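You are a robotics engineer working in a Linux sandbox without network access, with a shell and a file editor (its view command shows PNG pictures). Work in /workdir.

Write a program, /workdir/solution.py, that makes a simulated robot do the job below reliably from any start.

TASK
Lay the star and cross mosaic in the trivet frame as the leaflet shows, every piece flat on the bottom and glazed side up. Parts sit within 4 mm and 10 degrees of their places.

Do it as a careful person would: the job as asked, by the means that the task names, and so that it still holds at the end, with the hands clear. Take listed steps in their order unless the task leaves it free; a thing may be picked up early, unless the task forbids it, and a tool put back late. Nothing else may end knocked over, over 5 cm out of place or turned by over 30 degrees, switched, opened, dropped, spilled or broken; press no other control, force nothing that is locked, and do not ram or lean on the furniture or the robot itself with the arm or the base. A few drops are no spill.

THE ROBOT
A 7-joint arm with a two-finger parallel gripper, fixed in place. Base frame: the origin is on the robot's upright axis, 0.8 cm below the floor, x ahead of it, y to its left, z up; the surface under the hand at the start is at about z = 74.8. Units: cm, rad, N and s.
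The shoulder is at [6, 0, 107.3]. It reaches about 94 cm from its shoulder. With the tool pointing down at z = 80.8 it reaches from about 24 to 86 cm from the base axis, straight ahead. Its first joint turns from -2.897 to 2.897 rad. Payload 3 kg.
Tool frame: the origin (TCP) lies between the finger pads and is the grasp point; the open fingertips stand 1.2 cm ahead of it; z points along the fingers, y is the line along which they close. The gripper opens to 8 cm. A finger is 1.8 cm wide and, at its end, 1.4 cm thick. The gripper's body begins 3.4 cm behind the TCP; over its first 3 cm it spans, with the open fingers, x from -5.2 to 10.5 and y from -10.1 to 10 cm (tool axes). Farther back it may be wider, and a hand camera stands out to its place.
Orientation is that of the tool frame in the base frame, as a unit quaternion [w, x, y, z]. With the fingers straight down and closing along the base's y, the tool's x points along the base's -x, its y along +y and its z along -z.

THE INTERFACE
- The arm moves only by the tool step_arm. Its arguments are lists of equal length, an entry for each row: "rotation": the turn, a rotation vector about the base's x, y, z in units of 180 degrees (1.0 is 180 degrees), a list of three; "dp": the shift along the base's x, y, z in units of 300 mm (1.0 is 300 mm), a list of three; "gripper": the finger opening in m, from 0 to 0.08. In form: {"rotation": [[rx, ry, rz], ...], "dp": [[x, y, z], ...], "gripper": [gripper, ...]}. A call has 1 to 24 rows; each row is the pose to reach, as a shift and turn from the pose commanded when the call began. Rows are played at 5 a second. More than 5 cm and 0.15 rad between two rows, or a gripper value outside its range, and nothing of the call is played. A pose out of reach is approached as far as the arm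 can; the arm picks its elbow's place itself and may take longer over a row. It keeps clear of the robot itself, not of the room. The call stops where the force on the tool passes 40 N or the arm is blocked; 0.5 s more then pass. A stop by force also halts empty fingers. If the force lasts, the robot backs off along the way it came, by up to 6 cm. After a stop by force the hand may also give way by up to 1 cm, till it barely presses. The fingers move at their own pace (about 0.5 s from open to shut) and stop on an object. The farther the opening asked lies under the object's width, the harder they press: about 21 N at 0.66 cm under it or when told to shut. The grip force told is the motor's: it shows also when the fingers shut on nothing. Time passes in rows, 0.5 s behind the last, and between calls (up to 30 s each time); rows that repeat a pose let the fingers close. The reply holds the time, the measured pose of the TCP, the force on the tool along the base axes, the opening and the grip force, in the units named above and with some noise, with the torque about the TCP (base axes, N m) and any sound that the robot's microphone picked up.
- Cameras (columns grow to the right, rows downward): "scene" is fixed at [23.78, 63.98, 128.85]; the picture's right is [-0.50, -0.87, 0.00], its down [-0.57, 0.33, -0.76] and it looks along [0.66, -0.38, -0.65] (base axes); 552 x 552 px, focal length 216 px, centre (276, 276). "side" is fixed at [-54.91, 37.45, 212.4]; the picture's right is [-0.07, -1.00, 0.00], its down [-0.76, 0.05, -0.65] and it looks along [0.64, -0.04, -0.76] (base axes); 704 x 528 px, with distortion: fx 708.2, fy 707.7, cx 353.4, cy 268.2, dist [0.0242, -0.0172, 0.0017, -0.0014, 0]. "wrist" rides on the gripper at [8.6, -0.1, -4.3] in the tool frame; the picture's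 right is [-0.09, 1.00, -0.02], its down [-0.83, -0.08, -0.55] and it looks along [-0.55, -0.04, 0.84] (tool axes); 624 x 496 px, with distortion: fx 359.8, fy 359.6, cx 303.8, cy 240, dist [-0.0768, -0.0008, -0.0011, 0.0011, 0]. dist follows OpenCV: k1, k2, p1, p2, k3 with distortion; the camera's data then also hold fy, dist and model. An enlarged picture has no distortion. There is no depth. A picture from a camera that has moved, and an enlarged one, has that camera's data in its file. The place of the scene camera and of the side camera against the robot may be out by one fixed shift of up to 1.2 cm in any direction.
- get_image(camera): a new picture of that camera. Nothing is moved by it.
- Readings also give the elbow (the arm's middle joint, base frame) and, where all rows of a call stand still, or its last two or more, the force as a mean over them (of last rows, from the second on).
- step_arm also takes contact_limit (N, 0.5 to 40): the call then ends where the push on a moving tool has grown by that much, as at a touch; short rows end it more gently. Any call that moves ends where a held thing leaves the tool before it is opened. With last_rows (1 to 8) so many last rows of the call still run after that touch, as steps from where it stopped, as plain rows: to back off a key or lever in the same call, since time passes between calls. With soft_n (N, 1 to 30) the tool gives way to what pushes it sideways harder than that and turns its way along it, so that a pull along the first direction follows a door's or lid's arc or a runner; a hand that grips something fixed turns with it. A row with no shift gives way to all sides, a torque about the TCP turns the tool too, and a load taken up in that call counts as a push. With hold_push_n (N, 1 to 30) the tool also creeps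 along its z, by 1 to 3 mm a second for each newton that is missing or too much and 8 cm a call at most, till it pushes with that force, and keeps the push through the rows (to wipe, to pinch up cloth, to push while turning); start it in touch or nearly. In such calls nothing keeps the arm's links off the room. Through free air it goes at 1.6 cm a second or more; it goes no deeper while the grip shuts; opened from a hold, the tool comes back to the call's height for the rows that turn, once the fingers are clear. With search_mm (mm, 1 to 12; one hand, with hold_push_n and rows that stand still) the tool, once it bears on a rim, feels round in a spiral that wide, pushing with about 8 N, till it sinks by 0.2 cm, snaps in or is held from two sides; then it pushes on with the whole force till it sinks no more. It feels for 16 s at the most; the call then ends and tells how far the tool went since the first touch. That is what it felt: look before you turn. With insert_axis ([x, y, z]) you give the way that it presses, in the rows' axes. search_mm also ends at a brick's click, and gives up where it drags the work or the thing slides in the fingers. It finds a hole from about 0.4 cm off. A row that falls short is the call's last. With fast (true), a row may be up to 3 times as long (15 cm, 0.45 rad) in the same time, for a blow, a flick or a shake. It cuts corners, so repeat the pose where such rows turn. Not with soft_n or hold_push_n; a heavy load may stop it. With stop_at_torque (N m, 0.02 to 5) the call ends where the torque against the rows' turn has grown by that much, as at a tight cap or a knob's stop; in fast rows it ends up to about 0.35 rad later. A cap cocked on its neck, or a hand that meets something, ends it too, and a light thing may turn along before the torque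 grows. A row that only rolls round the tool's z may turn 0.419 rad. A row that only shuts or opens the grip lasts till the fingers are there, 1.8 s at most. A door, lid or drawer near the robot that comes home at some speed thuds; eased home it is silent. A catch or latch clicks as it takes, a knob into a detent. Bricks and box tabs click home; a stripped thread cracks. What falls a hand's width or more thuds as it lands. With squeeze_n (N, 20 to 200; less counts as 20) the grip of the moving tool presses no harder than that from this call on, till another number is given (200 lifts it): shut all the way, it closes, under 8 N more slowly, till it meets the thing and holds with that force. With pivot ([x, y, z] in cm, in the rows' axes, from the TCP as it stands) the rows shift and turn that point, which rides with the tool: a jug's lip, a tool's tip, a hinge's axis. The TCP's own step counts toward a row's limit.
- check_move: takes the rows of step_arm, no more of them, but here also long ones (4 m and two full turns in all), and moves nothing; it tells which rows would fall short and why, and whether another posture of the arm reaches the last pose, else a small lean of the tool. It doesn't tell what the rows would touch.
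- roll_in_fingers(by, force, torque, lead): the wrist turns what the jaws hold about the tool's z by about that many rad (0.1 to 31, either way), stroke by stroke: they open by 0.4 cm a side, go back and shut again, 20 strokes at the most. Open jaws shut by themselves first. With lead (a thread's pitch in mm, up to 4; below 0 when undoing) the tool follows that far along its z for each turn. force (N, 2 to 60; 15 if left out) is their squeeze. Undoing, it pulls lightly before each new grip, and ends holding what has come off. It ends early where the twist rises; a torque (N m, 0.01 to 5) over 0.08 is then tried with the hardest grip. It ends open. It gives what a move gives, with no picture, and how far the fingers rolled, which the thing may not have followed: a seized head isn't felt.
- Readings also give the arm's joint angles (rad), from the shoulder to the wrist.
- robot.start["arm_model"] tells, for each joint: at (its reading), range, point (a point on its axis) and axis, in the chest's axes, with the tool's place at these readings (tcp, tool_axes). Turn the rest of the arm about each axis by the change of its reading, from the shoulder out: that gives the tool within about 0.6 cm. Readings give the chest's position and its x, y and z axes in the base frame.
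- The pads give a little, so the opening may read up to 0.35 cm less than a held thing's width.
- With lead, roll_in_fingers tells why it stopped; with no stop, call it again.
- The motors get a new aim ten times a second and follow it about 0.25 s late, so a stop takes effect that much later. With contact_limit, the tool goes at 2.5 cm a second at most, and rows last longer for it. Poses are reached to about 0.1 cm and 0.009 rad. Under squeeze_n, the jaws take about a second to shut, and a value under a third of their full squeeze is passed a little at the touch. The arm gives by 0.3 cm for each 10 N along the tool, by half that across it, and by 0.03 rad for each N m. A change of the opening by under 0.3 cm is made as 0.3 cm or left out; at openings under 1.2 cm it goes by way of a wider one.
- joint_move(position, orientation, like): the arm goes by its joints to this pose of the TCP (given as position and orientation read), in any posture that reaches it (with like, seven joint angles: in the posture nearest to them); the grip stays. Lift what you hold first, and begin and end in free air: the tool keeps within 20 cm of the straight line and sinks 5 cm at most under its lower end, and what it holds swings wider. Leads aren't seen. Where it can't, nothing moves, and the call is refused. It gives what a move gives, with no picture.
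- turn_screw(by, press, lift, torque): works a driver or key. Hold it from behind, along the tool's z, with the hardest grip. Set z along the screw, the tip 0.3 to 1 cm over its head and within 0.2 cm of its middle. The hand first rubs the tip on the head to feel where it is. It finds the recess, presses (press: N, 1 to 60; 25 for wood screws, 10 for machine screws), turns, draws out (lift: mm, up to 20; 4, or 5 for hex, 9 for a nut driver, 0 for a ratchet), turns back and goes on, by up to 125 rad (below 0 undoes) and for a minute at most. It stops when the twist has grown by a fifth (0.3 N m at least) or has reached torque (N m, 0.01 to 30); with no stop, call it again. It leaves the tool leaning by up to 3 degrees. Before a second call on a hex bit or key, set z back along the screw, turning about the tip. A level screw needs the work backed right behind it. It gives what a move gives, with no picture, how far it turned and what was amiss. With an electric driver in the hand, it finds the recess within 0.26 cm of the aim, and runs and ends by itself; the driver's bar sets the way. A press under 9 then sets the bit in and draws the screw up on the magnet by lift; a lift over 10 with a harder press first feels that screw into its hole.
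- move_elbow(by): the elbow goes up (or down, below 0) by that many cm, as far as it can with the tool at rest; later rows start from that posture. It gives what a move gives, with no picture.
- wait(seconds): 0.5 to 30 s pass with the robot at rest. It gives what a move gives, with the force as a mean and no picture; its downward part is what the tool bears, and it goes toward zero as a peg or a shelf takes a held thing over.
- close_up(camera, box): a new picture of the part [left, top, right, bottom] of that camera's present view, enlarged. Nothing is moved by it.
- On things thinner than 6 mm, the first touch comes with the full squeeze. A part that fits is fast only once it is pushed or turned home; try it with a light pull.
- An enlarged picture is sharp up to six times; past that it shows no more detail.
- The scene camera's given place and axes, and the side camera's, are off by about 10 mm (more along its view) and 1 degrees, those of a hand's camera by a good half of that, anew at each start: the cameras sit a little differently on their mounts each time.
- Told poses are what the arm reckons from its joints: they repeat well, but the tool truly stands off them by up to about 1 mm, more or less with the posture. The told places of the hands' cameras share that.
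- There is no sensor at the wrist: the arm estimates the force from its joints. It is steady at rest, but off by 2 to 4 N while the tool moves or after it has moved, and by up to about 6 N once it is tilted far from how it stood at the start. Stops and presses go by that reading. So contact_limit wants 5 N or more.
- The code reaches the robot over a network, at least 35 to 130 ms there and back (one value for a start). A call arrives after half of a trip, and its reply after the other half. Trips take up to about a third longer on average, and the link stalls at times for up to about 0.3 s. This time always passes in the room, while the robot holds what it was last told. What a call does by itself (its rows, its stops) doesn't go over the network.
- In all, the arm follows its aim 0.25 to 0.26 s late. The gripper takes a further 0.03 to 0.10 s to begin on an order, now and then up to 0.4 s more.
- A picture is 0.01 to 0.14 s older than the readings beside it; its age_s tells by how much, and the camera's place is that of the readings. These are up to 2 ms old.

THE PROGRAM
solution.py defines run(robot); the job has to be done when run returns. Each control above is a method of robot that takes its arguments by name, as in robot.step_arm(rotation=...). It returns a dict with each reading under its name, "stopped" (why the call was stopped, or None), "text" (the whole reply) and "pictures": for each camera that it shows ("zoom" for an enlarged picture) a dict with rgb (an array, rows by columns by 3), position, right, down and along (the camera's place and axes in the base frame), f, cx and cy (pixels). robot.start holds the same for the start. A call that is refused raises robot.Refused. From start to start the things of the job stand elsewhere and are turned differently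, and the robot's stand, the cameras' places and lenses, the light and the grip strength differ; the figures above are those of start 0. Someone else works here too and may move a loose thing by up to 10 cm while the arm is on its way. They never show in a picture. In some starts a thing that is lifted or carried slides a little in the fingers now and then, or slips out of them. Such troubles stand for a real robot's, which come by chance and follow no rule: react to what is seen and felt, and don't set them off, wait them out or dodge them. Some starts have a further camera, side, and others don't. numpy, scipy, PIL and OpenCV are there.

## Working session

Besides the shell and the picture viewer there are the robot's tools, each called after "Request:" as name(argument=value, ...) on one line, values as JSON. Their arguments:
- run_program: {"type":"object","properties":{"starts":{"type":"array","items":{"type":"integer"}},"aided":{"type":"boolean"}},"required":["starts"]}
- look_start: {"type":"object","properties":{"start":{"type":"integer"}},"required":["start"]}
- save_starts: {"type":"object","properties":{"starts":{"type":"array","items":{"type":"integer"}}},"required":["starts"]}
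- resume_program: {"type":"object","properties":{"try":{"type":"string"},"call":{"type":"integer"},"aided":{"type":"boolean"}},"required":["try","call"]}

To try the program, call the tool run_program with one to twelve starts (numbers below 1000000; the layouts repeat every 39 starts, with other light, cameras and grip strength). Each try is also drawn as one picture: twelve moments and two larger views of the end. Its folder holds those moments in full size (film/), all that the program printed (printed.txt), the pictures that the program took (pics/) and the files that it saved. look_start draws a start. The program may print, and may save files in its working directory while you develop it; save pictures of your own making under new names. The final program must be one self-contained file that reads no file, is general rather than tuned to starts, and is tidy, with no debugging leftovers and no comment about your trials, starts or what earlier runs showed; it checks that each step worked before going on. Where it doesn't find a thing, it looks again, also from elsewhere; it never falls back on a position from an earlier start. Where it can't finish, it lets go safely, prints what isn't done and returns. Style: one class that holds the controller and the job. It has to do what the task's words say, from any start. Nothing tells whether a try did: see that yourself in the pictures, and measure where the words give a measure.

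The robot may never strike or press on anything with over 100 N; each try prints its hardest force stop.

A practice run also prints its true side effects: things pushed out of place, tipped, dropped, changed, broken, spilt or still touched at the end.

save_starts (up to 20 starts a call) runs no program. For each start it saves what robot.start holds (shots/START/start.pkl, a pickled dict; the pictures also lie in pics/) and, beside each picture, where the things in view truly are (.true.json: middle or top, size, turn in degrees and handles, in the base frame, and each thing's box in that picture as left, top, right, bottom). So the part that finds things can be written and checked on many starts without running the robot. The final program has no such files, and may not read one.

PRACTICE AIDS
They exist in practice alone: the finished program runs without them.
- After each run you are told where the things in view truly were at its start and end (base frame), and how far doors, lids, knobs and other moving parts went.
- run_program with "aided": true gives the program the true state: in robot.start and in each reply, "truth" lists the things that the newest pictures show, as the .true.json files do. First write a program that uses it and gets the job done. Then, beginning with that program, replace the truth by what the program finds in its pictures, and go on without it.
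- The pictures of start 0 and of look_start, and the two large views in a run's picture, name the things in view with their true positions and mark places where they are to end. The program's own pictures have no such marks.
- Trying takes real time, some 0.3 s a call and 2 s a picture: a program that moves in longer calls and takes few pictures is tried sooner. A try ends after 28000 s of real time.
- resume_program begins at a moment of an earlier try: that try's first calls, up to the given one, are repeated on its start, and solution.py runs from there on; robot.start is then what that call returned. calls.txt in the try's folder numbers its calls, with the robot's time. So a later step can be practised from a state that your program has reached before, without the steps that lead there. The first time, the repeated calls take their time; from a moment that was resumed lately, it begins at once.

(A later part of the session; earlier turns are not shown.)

```bash
cd /workdir && wc dev/parts/* && sed -n 1,420p dev/parts/e_job.py
```

```text
  101   516  3788 dev/parts/a_geometry.py
  206  1336 10901 dev/parts/b_vision.py
  148  1028  8104 dev/parts/c_things.py
  101   659  4753 dev/parts/d_hand.py
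  560  3154 29416 dev/parts/e_job.py
   67   520  4218 dev/parts/z_debug.py
 1183  7213 61180 total
# ---------------------------------------------------------------------------- the job
class MosaicJob:
    """Holds the robot, what it has seen so far, and the steps of the job."""

    def __init__(self, robot):
        self.robot = robot
        self.reading = robot.start
        self.commanded = read_pose(robot.start)
        self.stance = stance_of(self.commanded)
        self.opening = min(robot.start['finger_gap'], 8.0)
        self.mount = np.linalg.inv(self.commanded) @ camera_pose(robot.start['pictures']['wrist'])
        self.correction = np.eye(4)
        self.table = SHOULDER[2] - 33       # a first guess: the height of the robot's own plate
        self.size = 1.0
        self.frame = None
        self.leaflet = None
        self.grid = plane_grid(SHOULDER, 110, 0.5)
        self.bare = self.margin = None
        self.standing = np.zeros((0, 3))
        self.loose = []
        self.slots = []
        self.held = None

    # ------------------------------------------------------------------ moving
    def play(self, stances, **options):
        """Play stances as rows. False if the arm was stopped or fell short."""
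        for first in range(0, len(stances), 20):
            poses = [tool_pose(stance) for stance in stances[first:first + 20]]
            self.reading = self.robot.step_arm(
                rotation=[(Rotation.from_matrix(p[:3, :3] @ self.commanded[:3, :3].T).as_rotvec() / np.pi).tolist()
                          for p in poses],
                dp=[((p[:3, 3] - self.commanded[:3, 3]) / 30).tolist() for p in poses],
                gripper=[self.opening / 100] * len(poses), **options)
            if self.reading['stopped'] or any('out of reach' in key for key in self.reading):
                self.commanded = read_pose(self.reading)
                self.stance = stance_of(self.commanded)
                return False
            self.commanded = poses[-1]
        self.stance = np.array(stances[-1])
        return True

    @staticmethod
    def between(start, goal, step):
        way = goal - start
        rows = int(max(np.linalg.norm(way[:3]) / step, np.linalg.norm(way[3:]) / 0.12)) + 1
        return list(np.linspace(start, goal, rows + 1)[1:])

    def glide(self, goal, step=3.5, **options):
        return self.play(self.between(self.stance, goal, step), **options)

    def feel_to(self, goal, step):
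        """Move slowly and stop at a touch. True if nothing was touched."""
        return self.glide(goal, step, contact_limit=6)

    def set_fingers(self, opening):
        self.opening = float(np.clip(opening, 0, 8))
        self.play([self.stance] * 2)
        return self.reading['finger_gap']

    def lying(self, without=None):
        """Points on the upper edges of the frame and of the pieces."""
        things = [(piece.kind, piece.pose) for piece in self.loose if piece is not without] + self.laid()
        rings = [(OUTLINE[kind], THICK, pose) for kind, pose in things]
        if self.frame is not None:
            rings += [(OUTLINE['frame'], RIM, self.frame), (WELL, RIM, self.frame)]
        return np.vstack([np.zeros((0, 3))] + [carried(pose, at_height(along_outline(outline, 0.3)[0], top))
                                               for outline, top, pose in rings])

    def risk(self, stance):
        """A cost for a stance that is hard to reach or brings the hand near what stands on the table."""
        near = self.standing[np.linalg.norm(self.standing[:, :2] - stance[:2], axis=1) < 28]
        return strain(stance) + crowding(room(HAND, stance, near), 2.5, 0.6)

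    def inland(self, points):
        """How far points lie within the table's edges."""
        return sample(self.margin, (np.asarray(points)[:, :2] - self.grid[0, 0]) / 0.5)

    def travel(self, goal):
        """Go to a stance by a free way. A held piece stays low and over the table."""
        start = self.stance
        lowest = max(start[2], goal[2], self.table + (0 if self.held else 9))
        spots = [start[:2], goal[:2], (start[:2] + goal[:2]) / 2]
        spots += [round_shoulder(radius, azimuth(spot)) for spot in spots for radius in (70, 62, 54, 46)]
        best = None
        for rise, spot in itertools.product((0, 5, 12), [None] + spots):
            z = lowest + rise
            turn = [] if spot is None else [np.r_[spot, z, start[3:]], np.r_[spot, z, goal[3:]]]
            way = [start, np.r_[start[:2], z, start[3:]], *turn, np.r_[goal[:2], z, goal[3:]], goal]
            cost = (np.linalg.norm(np.diff(way, axis=0)[:, :3], axis=1).sum() / 20 + 0.3 * len(turn)
                    + (rise if self.held else 0))
            if best and cost >= best[0]:
                continue
            rows = [row for a, b in zip(way, way[1:]) for row in self.between(a, b, 2.0)]
            cost += max(max(map(self.risk, rows)) - max(self.risk(start), self.risk(goal)), 0)
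            if self.held:
                cost += 2 * max(min(5, *self.inland([start, goal])) - self.inland(rows).min(), 0)
            if not best or cost < best[0]:
                best = cost, way
        for stance in best[1][1:]:
            if np.abs(stance - self.stance).max() > 1e-3 and not self.glide(stance, 2.5 if self.held else 4.0):
                return False
        return True

    # ------------------------------------------------------------------ looking
    def snap(self, around=None):
        """A view from the hand's camera, enlarged round the given points if there are any."""
        tool = read_pose(self.reading)
        if around is None:
            picture = self.robot.get_image(camera='wrist')['pictures']['wrist']
        else:
            whole = make_view(self.robot.start['pictures']['wrist'], self.correction)
            whole.pose = tool @ self.mount @ self.correction
            pixels, extent = project(whole, around), np.array(whole.hidden.shape[::-1])
            half = extent / 2 * np.clip((np.ptp(pixels, axis=0) / extent).max() + 0.1, 0.2, 1)
            middle = np.clip((pixels.min(axis=0) + pixels.max(axis=0)) / 2, half, extent - half)
            box = np.r_[middle - half, middle + half].round().astype(int).tolist()
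            picture = self.robot.close_up(camera='wrist', box=box)['pictures']['zoom']
        view = make_view(picture, self.correction)
        view.tool, view.gap = view.told @ np.linalg.inv(self.mount), self.reading['finger_gap']
        return self.corrected(view)

    def corrected(self, view):
        view.pose = view.told @ self.correction
        view.hidden[:] = 0
        paint_fingers(view, view.tool, view.gap, 0.6 if self.held else FINGERTIP)
        return view

    def aimed(self, point, yaw, lean, distance):
        """The stance from which the hand's camera looks at a point."""
        sighted = carried(tool_pose([0, 0, 0, yaw, lean]) @ self.mount, [0, 0, distance])
        return np.r_[point - sighted, yaw, lean]

    def overlook(self, angle, radius=62, height=35, lean=-17 * DEG):
        self.travel(np.r_[round_shoulder(radius, angle), self.table + height, angle, lean])
        return self.snap()

    def look_down_on(self, point, distance, yaw=None):
        """View a point as steeply as the arm can, with the tool's yaw near the one given."""
        yaw = self.stance[3] if yaw is None else yaw
        stances = [self.aimed(point, yaw + turn * DEG, lean * DEG, distance)
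                   for turn in range(-300, 301, 30) for lean in (-32, -20, -10, 0, 10)]
        self.travel(min(stances, key=lambda s: self.risk(s) + 10 * s[4] + abs(s[3] - yaw)))
        return self.snap()

    def table_colour(self, view, spot):
        """The colour that the bare table has in a view, near a spot."""
        cells = self.grid[::3, ::3][self.bare[::3, ::3]]
        pixels = project(view, at_height(cells[np.argsort(np.linalg.norm(cells - spot, axis=1))[:300]], self.table))
        pixels = pixels[in_sight(view.hidden, pixels)][:80]
        return np.median(sample(view.colours, pixels) if len(pixels) else view.colours[::9, ::9].reshape(-1, 3), axis=0)

    # ------------------------------------------------------------------ getting to know the table
    def find_frame(self):
        """Look round from above until the frame shows."""
        first = azimuth(self.stance)
        toward_front = -1 if first > 30 * DEG else 1
        angles = [first + toward_front * turn * DEG for turn in (0, 25, 50, 75, -25, 100, -50, 125, -75, 150)]
        for radius, angle in itertools.product((60, 48), [a for a in angles if abs(a) < 125 * DEG]):
            view = self.overlook(angle, radius)
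            found = match_outline(view, 'frame', round_shoulder(radius, angle), 45, self.table + RIM,
                                  np.arange(0.86, 1.17, 0.05), 0.4, 0.66)
            if found:
                _, x, y, yaw, self.size = found[0]
                self.frame = level_pose(x, y, self.table, yaw, self.size)
                return
        raise RuntimeError('the trivet frame was not found')

    def read_leaflet(self):
        """Find the leaflet and list the slots in the order of its steps. Gives the view of it."""
        for turn in (0, -12, 12, -30, 30, -50, 50):
            view = self.overlook(azimuth(self.frame[:3, 3]) + turn * DEG, radius=52, lean=28 * DEG)
            self.leaflet, likeness = find_leaflet(view, self.table)
            stars, steps = read_stars(view, self.leaflet, self.table)
            if (likeness > 0.68 and set(steps) == {'blue star', 'yellow star'}
                    and all(list(stars.values()).count(name) == 2 for name in steps)):
                break
        else:
            raise RuntimeError('the leaflet could not be read')
        quarters = np.arange(4) * 90 * DEG
        places = [('corner', turned([-PITCH, -PITCH], yaw), yaw) for yaw in quarters]
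        places += [('edge', turned([0, -PITCH], yaw), yaw) for yaw in quarters]
        places += [(name, np.multiply(quarter, PITCH / 2), 0)
                   for name in steps for quarter in stars if stars[quarter] == name]
        places += [('cross', (0, 0), 0)]
        self.slots = [SimpleNamespace(name=name, kind=name.split()[-1], place=level_pose(*spot, FLOOR, yaw), lies=None)
                      for name, spot, yaw in places]
        self.standing = self.leaflet_points()
        return view

    def leaflet_points(self):
        spots = np.dstack(np.meshgrid(np.linspace(0, SHEET[0], 31), np.linspace(0, SHEET[1], 22))).reshape(-1, 2)
        return on_sheet(self.leaflet, self.table, spots) + at_height(turned([0, -0.5], self.leaflet[2]), 0)

    def calibrate(self):
        """Measure the camera's mount, the kit's size and the table's height on the empty frame."""
        views, sighted = [], []
        centre = self.frame[:3, 3] + [0, 0, RIM]
        for turn, lean, distance in ((-85, 0, 21), (-20, -25, 29), (40, 0, 15), (110, 0, 24), (180, -25, 19)):
            stances = [self.aimed(centre, azimuth(centre) + turn * DEG, tilt * DEG, distance + more)
                       for more in (0, 4, 8) for tilt in (lean, 0, -30)]
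            self.travel(min(stances, key=lambda stance: max(self.risk(stance), 0.5)))
            view = self.snap()
            found = match_outline(view, 'frame', centre, 26, centre[2],
                                  self.size * np.arange(0.88, 1.13, 0.03), 0.3, 0.45)
            if found:
                _, x, y, yaw, size = found[0]
                pose, _, agree = fit_pose([sight_of(view, 'frame')], level_pose(x, y, self.table, yaw, size),
                                          (1, 1, 1, 0.03, 0.03, 0.1), (0.7, 0.5, 0.3, 0.2))
                if agree > 0.8:
                    views.append(view)
                    sighted.append(project(view, carried(pose, at_height(OUTLINE['frame'], RIM))))
        if len(views) < 4 or not self.fit_mount(views, sighted, self.table, 1.5):
            return False
        return self.fit_mount(views, sighted, self.touch_floor() - FLOOR * self.size, 0.01)

    def fit_mount(self, views, sighted, table, doubt):
        """Make the views of the frame agree, with the table's height known to within doubt."""
        spread = np.array([0.5, 0.5, 0.7, 0.01, 0.01, 0.01, 2, 2, doubt, 0.1, 0.1])
        guess = np.r_[np.zeros(6), self.frame[:2, 3], table, yaw_of(self.frame), self.size]

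        def to_cameras(numbers):
            return [np.linalg.inv(view.told @ offset_pose(numbers)) @ level_pose(*numbers[6:]) for view in views]

        def misses(scaled):
            corners = [to_pixels(view, carried(pose, at_height(OUTLINE['frame'], RIM)))
                       for view, pose in zip(views, to_cameras(guess + scaled * spread))]
            return np.r_[np.ravel(np.subtract(corners, sighted)), scaled]

        rough = guess + least_squares(misses, np.zeros(len(guess)), loss='soft_l1').x * spread
        fine, _, agree = fit_edges([sight_of(view, 'frame') for view in views], lambda d: to_cameras(rough + d),
                                   spread, (0.25, 0.2, 0.15, 0.15))
        if agree.min() < 0.7:
            return False
        numbers = rough + fine
        self.correction, self.frame = offset_pose(numbers), level_pose(*numbers[6:])
        self.table, self.size = numbers[8], numbers[10]
        return True

    def touch_floor(self):
        """The height of the frame's bottom, felt with the shut fingers."""
        x, y, z = carried(self.frame, [0, 0, FLOOR])
        touch = min((np.array([x, y, z + FINGERTIP, self.stance[3] - turn * DEG, 0]) for turn in range(0, 270, 30)),
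                    key=self.risk)
        self.travel(raised(touch, 4))
        self.feel_to(raised(touch, 0.7), 0.3)
        touched = not self.feel_to(raised(touch, -1), 0.06)
        height = self.reading['position'][2] - FINGERTIP
        self.glide(raised(touch, 8))
        if not touched:
            raise RuntimeError("the frame's bottom was not felt where it was seen")
        return height

    def survey(self):
        """Map the table round the frame: the loose pieces, and what else stands there."""
        views = [self.overlook(azimuth(self.frame[:3, 3]) + turn * DEG) for turn in (56, 32, 8, -16, -40)]
        self.bare, top = map_table(views, self.grid, self.table, self.frame)
        self.margin = 0.5 * ndimage.distance_transform_edt(top).astype(np.float32)
        for view in views:
            self.notice(view, round_shoulder(62, azimuth(view.pose[:3, 3])), 38)
        other = top & ~self.bare
        known = np.vstack([self.lying(), self.leaflet_points(), carried(self.frame, at_height(WELL / 2, 0))])
        other[other] = cKDTree(known[:, :2]).query(self.grid[other])[0] > 3
        labels, _ = ndimage.label(ndimage.binary_opening(other, np.ones((4, 4))))
        large = (np.bincount(labels.ravel()) * 0.5 ** 2 > 60)[labels]
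        rim = (labels > 0) & ~ndimage.binary_erosion(labels > 0)
        self.standing = np.vstack([self.leaflet_points()]
                                  + [at_height(self.grid[rim & large][::3], self.table + z) for z in (2, 6, 10)])

    def notice(self, view, centre, half):
        """Add the loose pieces that a view shows on the table round a centre. Gives them."""
        def overlap(a, b):
            points, normals = along_outline(OUTLINE[a.kind], 0.8)
            core = carried(np.linalg.inv(b.pose) @ a.pose, at_height(points - 0.3 * normals, 0))
            return depth_in(OUTLINE[b.kind], core).max() > 0

        found = []
        for kind in ('star', 'cross', 'edge', 'corner'):
            for piece in find_pieces(view, kind, centre, half, self.table, self.size, self.table_colour):
                across, behind = turned(piece.pose[:2, 3] - self.leaflet[:2], -self.leaflet[2])
                printed = behind > 0 and abs(across) < self.leaflet[3] / 2 + behind / 2
                if not printed and not any(overlap(piece, other) for other in
                                           found + [SimpleNamespace(kind='frame', pose=self.frame)]):
                    found.append(piece)
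        for piece in found:
            for old in [old for old in self.loose if overlap(piece, old)]:
                self.forget(old)
                if old.kind == piece.kind and old.vivid > piece.vivid:
                    piece.name, piece.vivid = old.name, old.vivid
        self.loose += found
        return found

    def forget(self, piece):
        self.loose = [other for other in self.loose if other is not piece]

    def search(self, name, near):
        """Look for a loose piece, first round a point and then all over the table."""
        def known():
            return any(piece.name == name for piece in self.loose)

        if near is not None:
            self.notice(self.look_down_on(np.r_[near[:2], self.table], 30), near, 24)
        middle = azimuth(self.frame[:3, 3])
        for (radius, height, lean), turns in (((52, 28, -25), (55, 30, 5, -20, -45)),
                                              ((72, 26, -5), (-36, -18, 0, 18, 36, 54))):
            for turn in turns:
                if not known():
                    view = self.overlook(middle + turn * DEG, radius, height, lean * DEG)
                    self.notice(view, round_shoulder(radius, middle + turn * DEG), 32)
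        return known()

    def locate_frame(self, view, covers=()):
        """Fit the frame in a view, wherever near its last place it now is."""
        sight = sight_of(view, 'frame', [*covers, *self.laid()])
        free = (0.5, 0.5, 0.03, 0, 0, 0.05)
        pose, seen, agree = fit_pose([sight], self.frame, free, (0.4, 0.25, 0.15, 0.1))
        if agree < 0.6:
            sight = sight_of(view, 'frame', covers)
            found = match_outline(view, 'frame', self.frame[:2, 3], 30, self.table + RIM * self.size,
                                  [self.size], 0.25, 0.4)
            fits = [fit_pose([sight], level_pose(x, y, self.table, yaw, size), free, (0.5, 0.3, 0.15, 0.1))
                    for _, x, y, yaw, size in found[:1]]
            pose, seen, agree = fits[0] if fits else (None, 0, 0)
        if agree < 0.6 or seen < 0.25:
            return False
        self.frame = pose
        return True

    # ------------------------------------------------------------------ planning
    def laid(self):
        return [(slot.kind, self.frame @ slot.lies) for slot in self.slots if slot.lies is not None]

    def cost_at(self, stance, lying):
        return self.risk(stance) + crowding(room(HAND[:3], stance, lying), 0.8, 0.2)

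    def pick_costs(self, piece, grips):
        """For each grip, what it costs to take a piece with it."""
        lying = self.lying(without=piece)
        lying = lying[np.linalg.norm(lying[:, :2] - piece.pose[:2, 3], axis=1) < 16]
        costs = []
        for grip in grips:
            stance = stance_of(piece.pose @ np.linalg.inv(grip.held))
            space = room(finger_boxes(grip.width, grip.width + 0.6), stance, lying)
            costs.append(self.cost_at(stance, lying) + crowding(space, 0.6, 0.02))
        return np.array(costs)

    def place_options(self, slots, grips):
        """For each grip, the cheapest way to lay a piece with it: (cost, slot, pose in the frame)."""
        lying = self.lying()[::3]
        options = []
        for grip in grips:
            ways = [(slot, slot.place @ level_pose(0, 0, 0, 2 * np.pi * k / SYMMETRY[slot.kind]))
                    for slot in slots for k in range(SYMMETRY[slot.kind])]
            stances = [stance_of(self.frame @ place @ np.linalg.inv(grip.held)) for _, place in ways]
            costs = [self.cost_at(s, lying) + 0.3 * abs(s[3] - azimuth(s) - 45 * DEG) for s in stances]
            options.append((min(costs) + grip.cost, *ways[int(np.argmin(costs))]))
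        return options

    def plan(self, name):
        """Choose the next piece and its grip. Without a slot, it is to be put down and taken anew."""
        slots = [slot for slot in self.slots if slot.name == name and slot.lies is None]
        grips = grips_of(slots[0].kind, self.size)
        options = self.place_options(slots, grips)
        laying = np.array([option[0] for option in options])
        plans = []
        for piece in self.loose:
            if piece.name == name:
                picking = self.pick_costs(piece, grips)
                direct = int(np.argmin(picking + laying))
                plans.append((picking[direct] + laying[direct], piece, grips[direct], *options[direct][1:]))
                picking = picking + [0.3 * grip.cost for grip in grips]
                plans.append((picking.min() + laying.min() + 5, piece, grips[int(picking.argmin())], None, None))
        return min(plans, key=lambda plan: plan[0])[1:]

    def resting_place(self):
        """A free place on the table from which the held piece is easy to lay."""
        piece = self.held
        cells = self.grid[::4, ::4][self.bare[::4, ::4]]
        awkward = (2 * np.maximum(9 - cKDTree(self.lying()[:, :2]).query(cells)[0], 0) ** 2
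                   + np.maximum(15 - cKDTree(self.standing[:, :2]).query(cells)[0], 0) ** 2
                   + 2 * np.maximum(10 - self.inland(cells), 0) ** 2
                   + np.maximum(np.abs(np.linalg.norm(cells - SHOULDER[:2], axis=1) - 60) - 12, 0) ** 2
                   + 0.1 * np.linalg.norm(cells - self.stance[:2], axis=1))
        grips = grips_of(piece.kind, self.size)
        slots = [slot for slot in self.slots if slot.name == piece.name and slot.lies is None]
        laying = np.array([option[0] for option in self.place_options(slots, grips)])
        lying = self.lying()

        def cost(pose):
            stance = stance_of(pose @ np.linalg.inv(piece.grip.held))
            later = self.pick_costs(SimpleNamespace(pose=pose), grips) + laying
            return self.cost_at(stance, lying) + 0.3 * abs(stance[3] - self.stance[3]) + later.min()

        return min((level_pose(*cells[awkward.argmin()], self.table, yaw * DEG, self.size)
                    for yaw in range(0, 360, 25)), key=cost)

    # ------------------------------------------------------------------ handling a piece
    def take(self, piece, grip):
        """Look at a piece once more, grip it and lift it a little."""
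        self.opening = min(grip.width + 1.4, 8.0)
        if not self.travel(raised(stance_of(piece.pose @ np.linalg.inv(grip.held)), 7)):
            return False
        expected = piece.pose
        found = self.notice(self.snap(), expected[:2, 3], 16)
        self.forget(piece)
        period = 2 * np.pi / SYMMETRY[piece.kind]
        for seen in found:
            turn = wrapped(yaw_of(seen.pose) - yaw_of(expected), period)
            if seen.name == piece.name and np.linalg.norm((seen.pose - expected)[:2, 3]) < 0.6 and abs(turn) < 0.15:
                piece = seen
                break
        else:
            self.search(piece.name, expected[:3, 3])
            return False
        stance = stance_of(level_pose(*piece.pose[:3, 3], yaw_of(expected) + turn, self.size) @ np.linalg.inv(grip.held))
        space = room(finger_boxes(grip.width, grip.width), stance, self.lying(without=piece))
        self.opening = min(grip.width + np.clip(space, 0.5, 1.4), 8.0)
        if not (self.glide(raised(stance, 2), 1.5) and self.feel_to(stance, 0.2)):
            self.glide(raised(self.stance, 4), 1.0)
            return False
        piece.grip = SimpleNamespace(held=grip.held, width=grip.width)
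```

```bash
cd /workdir && sed -n 421,900p dev/parts/e_job.py; cat dev/parts/z_debug.py; cat dev/lib.py
```

```text
        if abs(self.set_fingers(0) + 0.1 - grip.width) > 0.35:
            self.set_fingers(grip.width + 1.4)
            self.glide(raised(stance, 4), 1.0)
            return False
        self.forget(piece)
        self.held = piece
        self.glide(raised(stance, self.table + 3.6 - piece.pose[2, 3]), 0.7)
        return self.still_held()

    def still_held(self):
        if self.held and self.reading['finger_gap'] < 0.3:
            self.held = None
        return self.held is not None

    def measure_held(self):
        """See how the piece sits in the fingers now."""
        piece = self.held
        pose = read_pose(self.reading) @ piece.grip.held
        view = self.snap(np.vstack([carried(pose, at_height(OUTLINE[piece.kind], z)) for z in (0, THICK)]))
        sight = sight_of(view, piece.kind)
        to_pads = np.linalg.inv(view.pose) @ view.tool @ level_pose(0, 0, 1, 0)

        def fitted(slide):
            start = offset_pose(slide) @ level_pose(0, 0, -1, 0) @ piece.grip.held
            offset, _, agree = fit_edges([sight], lambda d: [to_pads @ offset_pose(d) @ start],
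                                         (0.2, 0.03, 0.1, 0.01, 0.08, 0.03), (0.3, 0.2, 0.15, 0.1, 0.1))
            return agree[0], level_pose(0, 0, 1, 0) @ offset_pose(offset) @ start

        agree, held = fitted(np.zeros(6))
        if agree < 0.75:
            slides = itertools.product((0, -0.4, 0.4, -0.8, 0.8), (0, 0.3), (0, -0.2, 0.2, -0.4, 0.4))
            agree, held = max((fitted([x, 0, z, 0, pitch, 0]) for x, z, pitch in slides), key=lambda fit: fit[0])
        if agree > 0.55:
            piece.grip.held = held
        return agree > 0.55

    def let_go(self):
        self.set_fingers(self.reading['finger_gap'] + 0.8)
        self.held = None
        self.glide(raised(self.stance, 1.5), 0.5)

    def put_down(self):
        """Put the held piece on a free part of the table."""
        piece, pose = self.held, self.resting_place()
        self.travel(raised(stance_of(pose @ np.linalg.inv(piece.grip.held)), 3.6))
        if self.still_held():
            self.measure_held()
            self.feel_to(raised(stance_of(pose @ np.linalg.inv(piece.grip.held)), 0.1), 0.2)
            self.let_go()
        self.glide(raised(self.stance, 6))
        self.notice(self.snap(), pose[:2, 3], 16)

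    def lay(self, slot, place):
        """Carry the held piece over its slot, line it up by sight and lower it in."""
        piece = self.held

        def seated():
            return stance_of(self.frame @ place @ np.linalg.inv(piece.grip.held))

        for _ in range(4):
            self.travel(raised(seated(), 3.6 - FLOOR * self.size))
            if not (self.still_held() and self.measure_held()) or self.risk(seated()) > 100:
                return False
            view = self.snap()
            before = self.frame
            if not self.locate_frame(view, [(piece.kind, view.tool @ piece.grip.held)]):
                return False
            if np.linalg.norm((self.frame - before)[:3, 3]) > 0.5:
                continue
            goal = seated()
            fingers, lying = finger_boxes(piece.grip.width, piece.grip.width + 0.8), self.lying()
            drop = next((by for by in np.arange(0.1, 1.2, 0.03) if room(fingers, raised(goal, by), lying) > 0.12), 1.2)
            if self.lower(goal, drop):
                self.let_go()
                return True
            self.glide(raised(self.stance, 1.5), 0.5)
        return False

    def lower(self, goal, drop):
        """Come down to drop above a stance, taking out what the arm is off by. False at a snag."""
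        lead = np.zeros(5)
        clear = THICK * self.size + 0.25
        for height in np.linspace(clear + 0.6, clear, 4):
            if not self.feel_to(raised(goal, height) + lead, 0.2):
                return False
            off = raised(goal, height)[:3] - self.reading['position']
            lead[:3] += 0.5 * off
        self.feel_to(raised(goal, drop) + lead, 0.1)
        return self.still_held() and self.reading['position'][2] < goal[2] + drop + 0.2

    def inspect(self, slot, view):
        """Note how the piece of a slot lies, if it lies there flat. Gives how far it is off."""
        nominal = self.frame @ slot.place
        pose, seen, agree = fit_pose([sight_of(view, slot.kind, walls=False)], nominal, SLIDING, (0.3, 0.2, 0.15, 0.1))
        corners = at_height(OUTLINE[slot.kind], 0)
        off = np.linalg.norm(carried(pose, corners) - carried(nominal, corners), axis=1).max()
        slot.lies = np.linalg.inv(self.frame) @ pose if seen > 0.5 and agree > 0.5 and off < 0.35 else None
        return slot.lies is not None

    def lay_one(self, name):
        if not self.search(name, None):
            raise RuntimeError(f'no loose {name} was found')
        piece, grip, slot, place = self.plan(name)
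        if not self.take(piece, grip):
            return
        if slot and self.lay(slot, place):
            self.glide(raised(self.stance, 7))
            view = self.snap()
            self.locate_frame(view)
            self.inspect(slot, view)
        elif self.held:
            self.put_down()
            if slot:
                self.locate_frame(self.look_down_on(self.frame[:3, 3], 32))

    def work(self):
        self.opening = 0.0
        self.find_frame()
        leaflet_view = self.read_leaflet()
        for _ in range(3):
            if self.calibrate():
                break
            self.find_frame()
        else:
            raise RuntimeError('the views of the frame do not agree')
        self.leaflet, _ = find_leaflet(self.corrected(leaflet_view), self.table)
        self.survey()
        for _ in range(40):
            empty = [slot for slot in self.slots if slot.lies is None]
            if not empty:
                break
            self.lay_one(empty[0].name)
        view = self.look_down_on(self.frame[:3, 3], 24)
        self.locate_frame(view)
        for slot in self.slots:
            self.inspect(slot, view)


def run(robot):
    MosaicJob(robot).work()


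# ======================= debugging tail
import pickle, time, traceback, functools
_LOG = []; _PICS = []; _JOB = [None]
np.set_printoptions(precision=2, suppress=True, linewidth=250)
def _f(a):
    if isinstance(a, np.ndarray) and a.shape == (4, 4):
        return 'P(%.2f %.2f %.2f y%.1f t%.1f)' % (*a[:3, 3], yaw_of(a) / DEG, np.degrees(np.arccos(min(1, abs(a[2, 2]) / np.linalg.norm(a[:3, 2])))))
    if isinstance(a, np.ndarray) and a.shape == (5,): return 'S(%.2f %.2f %.2f y%.1f l%.1f)' % (*a[:3], *(a[3:] / DEG))
    if isinstance(a, SimpleNamespace):
        if hasattr(a, 'colours'): return 'view%d' % getattr(a, 'n', -1)
        return '<' + ' '.join(_f(v) for k, v in vars(a).items() if k in ('name', 'pose', 'place', 'width', 'cost', 'held')) + '>'
    if isinstance(a, (list, tuple)): return '[' + ', '.join(_f(x) for x in a[:13]) + ']'
    if isinstance(a, (float, np.floating)): return '%.2f' % a
    return str(a)[:60].replace('\n', '')
def _log(*a): _LOG.append('%6.1f ' % _JOB[0].reading['time_s'] + ' '.join(x if isinstance(x, str) else _f(x) for x in a))
def _wrap(name, after=None, args=True):
    if not hasattr(MosaicJob, name): return
    old = getattr(MosaicJob, name)
    def new(self, *a, **k):
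        r = old(self, *a, **k)
        _log(name, *(a if args else ()), '->', r, *(after(self, *a) if after else ()))
        return r
    setattr(MosaicJob, name, new)
for _n in 'plan take lay put_down search notice touch_floor resting_place lay_one recover find_astray retrieve press_home nudge review right_piece'.split(): _wrap(_n)
_wrap('find_frame', lambda s: (s.frame, s.size)); _wrap('read_leaflet', lambda s: (s.leaflet, [x.name for x in s.slots[8:12]]))
_wrap('fit_mount', lambda s, *a: (len(a[0]), s.correction, s.frame, '%.4f' % s.size), False)
_wrap('survey', lambda s: (sorted(p.name for p in s.loose), len(s.loose), len(s.standing)))
_wrap('set_fingers'); _wrap('measure_held', lambda s: (s.held.grip.held,) if s.held else ())
_wrap('locate_frame', lambda s, *a: (s.frame,), False)
_wrap('lower', lambda s, g, d: ('off mm', 10 * (np.array(s.reading['position']) - raised(g, d)[:3])))
_wrap('inspect', lambda s, slot, *a: ('RES', np.linalg.inv(slot.place) @ slot.lies if slot.lies is not None else None))
_play = MosaicJob.play
def _p(self, st, **k):
    r = _play(self, st, **k)
    if not r: _log('!! STOP', st[-1], 'at', self.stance, str(self.reading['stopped']), self.reading['force'], [x for x in self.reading if 'reach' in x])
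    else: _log('   move', st[-1], 'err', 10 * (np.array(self.reading['position']) - st[-1][:3]), (stance_of(read_pose(self.reading)) - st[-1])[3:] / DEG, 'gap', self.reading['finger_gap'], 'F', self.reading['force'])
    if any('sound' in x or 'heard' in x for x in self.reading): _log('!! SOUND', str({x: v for x, v in self.reading.items() if 'sound' in x or 'heard' in x}))
    return r
MosaicJob.play = _p
_mv = make_view
def make_view(picture, correction):
    v = _mv(picture, correction); v.picture = picture; return v
_snap = MosaicJob.snap
def _s(self, *a, **k):
    v = _snap(self, *a, **k); v.n = len(_PICS)
    _PICS.append(dict(picture=v.picture, correction=self.correction, tool=v.tool, gap=v.gap, frame=self.frame, size=self.size, table=self.table, laid=self.laid(), t=self.reading['time_s'],
                      held=(self.held.kind, self.held.grip.held) if self.held else None)); _log('   snap', v)
    return v
MosaicJob.snap = _s
_fe = fit_edges
def fit_edges(sights, *a):
    r = _fe(sights, *a)
    who = [f.name for f in traceback.extract_stack()[-4:]]
    if 'find_pieces' not in who and 'find_astray' not in who: _log('   fit', sights[0].kind, r[0] * 10, r[1], r[2])
    return r
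def run(robot):
    job = _JOB[0] = MosaicJob(robot); t0 = time.process_time()
    try:
        getattr(job, 'run', job.work)()
    except Exception:
        _LOG.append('!! ' + traceback.format_exc()); print(traceback.format_exc()[-400:])
    open('log.txt', 'w').write('\n'.join(_LOG) + '\n')
    state = {k: v for k, v in vars(job).items() if k not in ('robot', 'reading')}
    pickle.dump((_PICS, state), open('log.pkl', 'wb'))
    print('cpu %.0f pics %d stops %d' % (time.process_time() - t0, len(_PICS), sum('!!' in l for l in _LOG)))
import glob,pickle,time,json,sys
for _f in sorted(glob.glob('/workdir/dev/parts/[a-y]_*.py')): exec(compile(open(_f).read(),_f,'exec'))
STARTS=[1,3,5,7,12,20,22,28,29,31,36,37]
def load(n): return pickle.load(open(f'/workdir/runs/007_start{n}/log.pkl','rb'))
def pic(o): return list(o['pictures'].values())[0]
def truth(n): return json.load(open(f'/workdir/shots/{n%39}/pics/000_scene.true.json'))['things']
def true_frame(T):
    t=[t for t in T if t['name']=='trivet frame'][0]; s=t['size'][1]/22.4; y=t['yaw']*DEG
    c=np.array(t['centre'][:2])+turned([0,3.5*s],y); return c[0],c[1],t['foot_top_z'][0],y,s
def true_pieces(T,s):
    out=[]
    for t in T:
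        if t['name'].endswith(' piece') and t['name'].split()[0] in OUTLINE:
            k=t['name'].split()[0]; y=t['yaw']*DEG
            c=np.array(t['centre'][:2])-turned(np.array({'edge':(0,1.58),'corner':(1.53,1.53)}.get(k,(0,0)))*s,y); out.append((k,c[0],c[1],y))
    return out
def draw(im,view,kind,pose,k=1,reach=0.1,off=(0,0),sight=None):
    tc=np.linalg.inv(view.pose)@pose; e=find_edges(sight or sight_of(view,kind),tc,reach); px=to_pixels(view,carried(tc,e.points))
    for p,t,w,s in zip(px,e.targets,e.weights,e.shown):
        if w>0.3: cv2.circle(im,tuple(int(v) for v in np.round(((t-off+.5)*k-.5)*16)),16,(0,255,0),-1,16,4)
        if np.abs(p).max()<3000: cv2.circle(im,tuple(int(v) for v in np.round(((p-off+.5)*k-.5)*16)),10,(0,0,255) if s else (255,0,0),-1,16,4)
def sheet(ims,nc,name='/workdir/dev/m.png'):
    ims=list(ims)
    while len(ims)%nc: ims.append(ims[0]*0)
    cv2.imwrite(name,np.vstack([np.hstack(ims[k:k+nc]) for k in range(0,len(ims),nc)]))
np.set_printoptions(precision=3,suppress=True,linewidth=200)
def calib(n,L,verbose=False):
    F=true_frame(truth(n))
    views=[make_view(pic(o),np.eye(4)) for o in L if o['tag']=='calib']
    loc=[]
    for v in views:
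        f=match_outline(v,'frame',F[:2],24,F[2]+1.5,np.arange(0.86,1.17,0.025),0.25,0.3)[0]
        P=lambda d: np.linalg.inv(v.pose)@level_pose(f[1]+d[0],f[2]+d[1],F[2],f[3]+d[2],f[4]+d[3])
        d,seen,ag=fit_edges([sight_of(v,'frame')],lambda d:[P(d)],[1,1,.1,.05],[.6,.4,.25]); loc.append(P(d))
    model=lambda d:[np.linalg.inv(v.told@offset_pose(d[:6]))@level_pose(f[1]+d[6],f[2]+d[7],F[2]+d[8],f[3]+d[9],f[4]+d[10]) for v in views]
    spread=np.array([.5,.5,.5,.01,.01,.01,2,2,.03,.1,.1])
    from scipy.optimize import least_squares
    C=at_height(WELL,RIM)
    d0=least_squares(lambda d:np.r_[np.concatenate([(to_pixels(v,carried(a,C))-to_pixels(v,carried(b,C))).ravel() for v,a,b in zip(views,model(d*spread),loc)]),d],np.zeros(11)).x*spread
    d,seen,ag=fit_edges([sight_of(v,'frame') for v in views],lambda d:model(d0+d),spread,[.25,.2,.15,.15]); d+=d0
    pose=level_pose(f[1]+d[6],f[2]+d[7],F[2]+d[8],f[3]+d[9],f[4]+d[10]); corr=offset_pose(d[:6])
    if verbose: print(n,d[:3],d[3:6]/DEG,'err',pose[:3,3]-F[:3],'%.1f %.3f'%(wrapped(yaw_of(pose)-F[3])/DEG,(f[4]+d[10])/F[4]),ag.round(2))
    return corr,pose,f[4]+d[10]
def regress(items,classify,names,prior,psig):
    A=[];b=[];W=[];n=len(items);K=2*len(names)
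    for i,(v,kind,pose,reach) in enumerate(items):
        tc=np.linalg.inv(v.pose)@pose; e=find_edges(sight_of(v,kind),tc,reach); P,ways,_=visible_edges(kind,np.linalg.inv(tc)[:3,3],True)
        N=at_height(turned(ways[:,:2],-np.pi/2),0); cl=classify(P,N,np.linalg.inv(tc)[:3,3])
        f=lambda Q,T=tc:((to_pixels(v,carried(T,Q))-e.targets)*e.normals).sum(1)/e.per_cm
        r=f(P); J=np.zeros((len(P),K+6*n)); ar=np.arange(len(P))
        J[ar,2*cl]=(f(P+1e-3*N)-r)/1e-3; J[ar,2*cl+1]=(f(P+[0,0,1e-3])-r)/1e-3
        for k in range(6): J[:,K+6*i+k]=(f(P,tc@offset_pose(np.eye(6)[k]*1e-4))-r)/1e-4
        A.append(J);b.append(r);W.append(e.weights)
    A=np.vstack(A);b=np.concatenate(b);W=np.concatenate(W); x=np.zeros(A.shape[1]); Pr=np.diag(1/np.r_[prior,np.tile(psig,n)]**2)
    for c in [.1,.05,.03,.02,.02,.02]:
        w=W/(1+((b+A@x)/c)**2)**2/.03**2; H=(A.T*w)@A+Pr; x=-np.linalg.solve(H,(A.T*w)@b)
    sd=np.sqrt(np.diag(np.linalg.inv(H)))
    for k,nm in enumerate(names): print('  ',nm,'dn,dz',x[2*k:2*k+2],'+-',sd[2*k:2*k+2])
    print('   mad',np.median(np.abs((b+A@x)[W>.5])).round(4)); return x[K:].reshape(-1,6)
```

```bash
cd /workdir && ls runs/008_start0 runs/010_start0; head -70 runs/008_start0/log.txt | cut -c1-220; cat runs/010_start0/printed.txt | cut -c1-200 | head -60; cat solution.py | tail -50
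```

```text
runs/008_start0:
calls.txt
film
film.png
log.pkl
log.txt
pics
printed.txt
solution.py

runs/010_start0:
calls.txt
film
film.png
pics
printed.txt
solution.py
   1.0    move S(49.60 7.34 109.30 y-0.0 l0.0) err [-0.2  0.4 -0.2] [-0.  0.] gap 0.00 F [0.40, -0.40, -0.10]
   2.3    move S(65.17 9.96 109.30 y9.6 l-17.0) err [-0.37 -0.21  0.6 ] [0.21 0.14] gap 0.00 F [-0.20, 0.10, 2.70]
   2.3    snap view0
   2.3 find_frame -> None P(59.41 30.11 74.30 y-28.6 t0.0) 1.01
   4.9    move S(51.30 25.54 109.30 y29.4 l28.0) err [-0.68  0.15  0.3 ] [ 0.02 -0.06] gap 0.00 F [-0.30, -1.90, 0.00]
   4.9    snap view1
   4.9 read_leaflet -> view1 [75.66 46.92 -0.71 44.77] [blue star, blue star, yellow star, yellow star]
   8.7    move S(58.56 33.04 109.30 y-55.6 l0.0) err [-0.11  0.78  0.7 ] [-0.1  -0.05] gap 0.00 F [-1.60, -1.60, 0.70]
  10.4    move S(58.56 33.04 89.22 y-55.6 l0.0) err [-0.11  0.38  0.35] [ 0.05 -0.1 ] gap 0.00 F [0.00, -0.20, 1.40]
  10.4    snap view2
  10.4    fit frame [ 1.27 -0.08 -1.58  0.05  0.04 -0.19] [1.] [1.]
  11.9    move S(58.56 33.04 97.11 y-55.6 l0.0) err [-0.41  0.18  0.13] [ 0.05 -0.15] gap 0.00 F [0.00, -0.40, 0.10]
  14.7    move S(61.04 31.66 97.11 y9.4 l-25.0) err [-0.35 -0.27 -0.27] [0.17 0.1 ] gap 0.00 F [0.10, 1.10, 1.40]
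  14.7    snap view3
  14.7    fit frame [ 3.11 -0.74 -2.8   0.03  0.12 -0.23] [1.] [1.]
  17.8    move S(58.87 30.72 97.11 y69.4 l0.0) err [-0.39  0.21  0.63] [ 0.39 -0.13] gap 0.00 F [-0.80, -0.70, 0.50]
  19.1    move S(58.87 30.72 84.20 y69.4 l0.0) err [ 0.01  0.21 -0.47] [ 0.23 -0.22] gap 0.00 F [-1.50, -0.20, 0.60]
  19.1    snap view4
  19.1    fit frame [ 2.27 -0.68  1.58 -0.06  0.04 -0.19] [0.85] [1.]
  20.6    move S(58.87 30.72 91.72 y69.4 l0.0) err [-0.39  0.11  0.45] [ 0.23 -0.07] gap 0.00 F [-1.80, 0.00, -0.40]
  23.4    move S(62.17 26.34 91.72 y139.4 l0.0) err [0.04 0.17 0.45] [ 0.09 -0.25] gap 0.00 F [-0.20, 1.40, 0.20]
  23.4    snap view5
  23.4    fit frame [-3.32 -1.02 -4.05 -0.08 -0.04 -0.16] [1.] [1.]
  26.7    move S(56.98 27.73 91.72 y209.4 l-25.0) err [-0.55 -0.23 -0.15] [-0.01 -0.27] gap 0.00 F [1.00, -0.80, 0.90]
  27.7    move S(56.98 27.73 87.22 y209.4 l-25.0) err [ 0.15  0.47 -0.66] [-0.11 -0.16] gap 0.00 F [-0.50, 0.00, 0.40]
  27.7    snap view6
  27.7    fit frame [-1.25 -1.05  0.51 -0.02 -0.07  0.31] [0.8] [1.]
  27.7    fit frame [-0.45 -0.24  1.02 -0.02  0.02 -0.01  0.24 -0.07  0.22  0.03 S(1.00 1.00 0.85 y57.3 l45.5) S(0.99 0.99 1.00 y57.3 l37.2)
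  27.7 fit_mount -> False 5 P(0.00 0.00 0.00 y0.0 t0.0) P(59.41 30.11 74.30 y-28.6 t0.0) 1.0100
  30.3    move S(56.98 27.73 109.30 y209.4 l-25.0) err [-0.15 -0.03  0.2 ] [-0.11 -0.06] gap 0.00 F [1.40, 0.20, 0.10]
  36.9    move S(58.71 28.67 109.30 y28.5 l-17.0) err [ 0.03 -0.1   0.  ] [-0.06 -0.25] gap 0.00 F [-0.60, -0.80, 1.30]
  36.9    snap view7
  36.9 find_frame -> None P(59.35 30.02 74.30 y-28.6 t0.0) 1.01
  40.7    move S(58.50 32.95 109.30 y-55.6 l0.0) err [-0.23 -0.12 -0.3 ] [ 0.1  -0.05] gap 0.00 F [0.20, -0.60, 0.70]
  42.6    move S(58.50 32.95 89.22 y-55.6 l0.0) err [-0.43 -0.62 -0.25] [ 0.1  -0.05] gap 0.00 F [-0.30, -0.90, 0.30]
  42.6    snap view8
  42.6    fit frame [ 2.8  -1.63 -1.63  0.05  0.04 -0.19] [1.] [1.]
  44.1    move S(58.50 32.95 97.11 y-55.6 l0.0) err [-0.53  0.58  0.73] [ 0.1  -0.01] gap 0.00 F [-1.00, 0.20, -1.10]
  46.8    move S(60.99 31.57 97.11 y9.4 l-25.0) err [-0.05 -0.76  0.13] [ 0.24 -0.13] gap 0.00 F [-0.80, -0.30, 0.70]
  46.8    snap view9
  46.8    fit frame [ 0.45 -0.85 -2.32  0.03  0.13 -0.23] [1.] [1.]
  49.9    move S(58.81 30.63 97.11 y69.4 l0.0) err [ 0.01  0.61 -0.47] [ 0.02 -0.13] gap 0.00 F [-0.20, -0.50, -0.90]
  51.3    move S(58.81 30.63 84.20 y69.4 l0.0) err [ 0.41  0.11 -0.07] [-0.14 -0.29] gap 0.00 F [-1.10, -0.20, 1.40]
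  51.3    snap view10
  51.3    fit frame [ 0.23 -1.2   1.37 -0.07  0.04 -0.2 ] [0.85] [1.]
  52.8    move S(58.81 30.63 91.72 y69.4 l0.0) err [-0.49  0.11 -0.15] [-0.05 -0.13] gap 0.00 F [0.50, 0.00, -0.20]
  55.6    move S(62.10 26.25 91.72 y139.4 l0.0) err [ 0.07 -0.41  0.15] [-0.07  0.  ] gap 0.00 F [-1.20, -0.50, 0.40]
  55.6    snap view11
  55.6    fit frame [-3.66  0.38 -3.88 -0.07 -0.05 -0.19] [1.] [1.]
  58.9    move S(56.92 27.64 91.72 y209.4 l-25.0) err [-0.22  0.45 -0.05] [ 0.06 -0.19] gap 0.00 F [-1.40, 0.20, -0.90]
  59.9 !! STOP S(56.92 27.64 87.22 y209.4 l-25.0) at S(56.89 27.76 88.54 y208.9 l-24.4) None [0.10, -0.90, 0.40] [out of reach, approached as far as the arm can]
  59.9    snap view12
  59.9    fit frame [ 0.22 -1.9  -5.14 -0.02 -0.09 -0.23] [0.82] [1.]
  59.9    fit frame [-0.01 -0.41 -0.49 -0.02 -0.01  0.06 -0.07 -0.11 -0.14 -0.07 S(1.00 1.00 0.85 y57.3 l47.2) S(1.00 1.00 1.00 y48.4 l57.3)
  59.9 fit_mount -> True 5 P(-0.34 -0.67 0.21 y0.8 t0.7) P(59.19 29.18 74.80 y-29.9 t0.0) 0.9772
  61.9    move S(59.19 29.18 88.54 y208.9 l0.0) err [-0.06 -0.66  0.1 ] [-0.09 -0.11] gap 0.00 F [-0.80, -0.30, 2.60]
  62.9    move S(59.19 29.18 80.83 y208.9 l0.0) err [ 0.44  0.04 -0.17] [-0.09 -0.22] gap 0.00 F [-0.20, 0.20, 1.20]
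  65.7    move S(59.19 29.18 77.53 y208.9 l0.0) err [-0.26  0.24  0.03] [ 0.05 -0.22] gap 0.00 F [-0.20, -2.70, 2.40]
  69.8 !! STOP S(59.19 29.18 75.83 y208.9 l0.0) at S(59.18 29.23 76.87 y209.0 l-0.2) stopped in row 18: the force on the tool changed by as much as was asked; the commanded pose now lies on the row's line, as far along a
  70.9    move S(59.19 29.18 84.83 y208.9 l0.0) err [-0.46 -0.36 -0.57] [0.05 0.3 ] gap 0.00 F [1.20, 0.50, 0.30]
  70.9 touch_floor -> 75.63
  70.9    fit frame [-0.08 -0.23 -0.54 -0.01 -0.    0.06 -0.04 -0.04 -0.03 -0.06 S(1.00 1.00 0.85 y57.3 l47.2) S(1.00 1.00 1.00 y52.8 l56.6)
  70.9 fit_mount -> True 5 P(-0.35 -0.63 0.19 y0.8 t0.6) P(59.19 29.18 74.84 y-29.9 t0.0) 0.9761
  73.3    move S(59.19 29.18 109.84 y208.9 l0.0) err [-0.26 -0.26 -0.14] [0.05 0.3 ] gap 0.00 F [-0.50, 0.10, 1.40]
  77.7    move S(11.67 61.74 109.84 y84.8 l-17.0) err [ 0.09 -0.6  -0.04] [ 0.05 -0.07] gap 0.00 F [-0.30, -0.30, 0.30]
  77.7    snap view13
  80.5    move S(36.29 54.10 109.84 y60.8 l-17.0) err [-0.53  0.14 -0.04] [0.09 0.1 ] gap 0.00 F [-0.60, -0.20, 0.60]
  80.5    snap view14
  82.7    move S(55.68 37.10 109.84 y36.8 l-17.0) err [-0.17 -0.38  0.16] [-0.11  0.05] gap 0.00 F [-0.80, 1.60, 1.10]
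  82.7    snap view15
(60, 30, 109, 0, -17) [0.35, 0.36, 0.22, 1.5, -0.06, 1.59, 0.04] side -1.5 z 26.8 
(52, 30, 109, 0, 28) [0.34, -0.29, 0.19, 2.51, 0.12, 0.44, -0.09] side 1.8 z 32.6 
(60, 30, 109, -85, 0) [0.13, 0.16, 0.41, 1.83, -0.07, 1.17, 1.53] side -1.6 z 30.0 
(60, 30, 90, -85, 0) [0.19, 0.4, 0.35, 2.02, -0.2, 0.75, 1.61] side -3.8 z 26.0 
(60, 30, 97, -20, -25) [0.01, 0.59, 0.59, 1.57, -0.15, 1.48, 0.45] side -7.4 z 22.5 
(60, 30, 90, 40, 0) [-0.18, 0.5, 0.74, 2.01, -0.47, 0.8, -0.39] side -9.1 z 24.8 
(60, 30, 92, 110, 0) [-0.38, 0.58, 0.98, 1.99, -0.62, 0.9, -1.52] side -12.5 z 23.9 
(60, 30, 90, 180, -25) [-0.51, 0.58, 0.96, 2.2, -1.27, 0.37, -2.24] side -15.0 z 23.8 
(60, 30, 109, 180, 0) [-0.67, 0.54, 1.42, 1.81, -0.56, 1.29, -2.78] side -13.0 z 26.5 
(62, 85, 109, 0, -17) [-0.95, -0.62, 2.15, 1.38, 0.43, 1.7, -0.27] side 9.1 z 23.0 
(62, -11, 109, 0, -17) [-1.0, 0.76, 1.22, 1.37, -0.6, 1.76, 0.37] side -11.9 z 21.0 
  up 2.2s [-0.03  0.06  0.06] [-0.31, 0.42, 0.15, 1.4, -0.05, 1.62, 0.03] side -1.2 z 25.5 OOR
  up 0.8s [-0.01 -0.04 -0.04] [-0.31, 0.42, 0.15, 1.4, -0.05, 1.62, 0.03] side -1.2 z 25.5 OOR
(44, 48, 109, -70, 0) [0.11, -0.44, 0.67, 2.37, 0.29, 1.14, 0.98] side 8.8 z 31.4 
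(44, 48, 88, -70, 0) [0.0, 0.06, 0.82, 2.6, -0.1, 0.5, 1.29] side -1.6 z 31.2 
  up 0.9s [ 0.02 -0.01 -0.01] [0.0, 0.06, 0.82, 2.6, -0.09, 0.5, 1.29] side -1.6 z 31.2 OOR
(60, 30, 84, 190, 0) [-0.45, 0.89, 1.05, 1.96, -0.99, 0.93, -2.72] side -18.4 z 16.7 
(70, 0, 84, -100, 0) [-0.06, 0.75, 0.07, 1.57, -0.06, 0.82, 1.78] side -1.0 z 17.5 
(60, 30, 84, 190, 0) [-0.44, 0.89, 1.05, 1.96, -1.0, 0.93, -2.71] side -18.3 z 16.7 
(45, 10, 84, -100, 0) [-0.17, 0.19, 0.32, 2.57, -0.15, 0.39, 1.85] side -2.1 z 29.6 
(60, 30, 84, 190, 0) [-0.45, 0.9, 1.06, 1.95, -1.01, 0.95, -2.7] side -18.6 z 16.4 
(84, 2, 84, 180, -28) [-0.44, 1.24, 0.77, 1.13, -1.1, 0.63, -2.65] side -9.6 z 4.7 
(60, 30, 84, 0, -28) [0.04, 0.86, 0.62, 1.52, -0.43, 1.42, 0.26] side -8.9 z 15.6 
  up 1.2s [ 0.02 -0.03 -0.02] [0.23, 0.78, 0.36, 1.53, -0.24, 1.37, 0.15] side -5.1 z 17.1 OOR
            return
        if slot and self.lay(slot, place):
            self.glide(raised(self.stance, 7))
            view = self.snap()
            self.locate_frame(view)
            self.inspect(slot, view)
        elif self.held:
            self.put_down()
            if slot:
                self.locate_frame(self.look_down_on(self.frame[:3, 3], 32))

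    def work(self):
        self.opening = 0.0
        self.find_frame()
        leaflet_view = self.read_leaflet()
        for _ in range(3):
            if self.calibrate():
                break
            self.find_frame()
        else:
            raise RuntimeError('the views of the frame do not agree')
        self.leaflet, _ = find_leaflet(self.corrected(leaflet_view), self.table)
        self.survey()
        for _ in range(40):
            empty = [slot for slot in self.slots if slot.lies is None]
            if not empty:
                break
            self.lay_one(empty[0].name)
        view = self.look_down_on(self.frame[:3, 3], 24)
        self.locate_frame(view)
        for slot in self.slots:
            self.inspect(slot, view)


def run(robot):
    MosaicJob(robot).work()
def run(robot):
    j=MosaicJob(robot); j.opening=0
    def show(tag):
        r=j.reading; e=np.array(r['elbow'])-SHOULDER; print(tag,np.round(r['joint angles'],2).tolist(),'side %.1f z %.1f'%(turned(e[:2],-azimuth(r['position']))[1],e[2]),'OOR'*any('out of reach' in k for k in r))
    def go(r,az,z,rel,lean): j.glide(np.r_[round_shoulder(r,az*DEG),z,(az+rel)*DEG,lean*DEG]); show(str((r,az,z,rel,lean)))
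    def up(by):
        t=j.reading['time_s']; p=np.array(j.reading['position']); j.reading=robot.move_elbow(by=by); show('  up %.1fs %s'%(j.reading['time_s']-t,(j.reading['position']-p).round(2)))
    seq=[(60,30,109,0,-17),(52,30,109,0,28),(60,30,109,-85,0),(60,30,90,-85,0),(60,30,97,-20,-25),(60,30,90,40,0),(60,30,92,110,0),(60,30,90,180,-25),(60,30,109,180,0),(62,85,109,0,-17),(62,-11,109,0,-17)]
    for s in seq: go(*s)
    up(20); up(20)
    for s in [(44,48,109,-70,0),(44,48,88,-70,0)]: go(*s)
    up(20)
    for s in [(60,30,84,190,0),(70,0,84,-100,0),(60,30,84,190,0),(45,10,84,-100,0),(60,30,84,190,0),(84,2,84,180,-28),(60,30,84,0,-28)]: go(*s)
    up(20)
```

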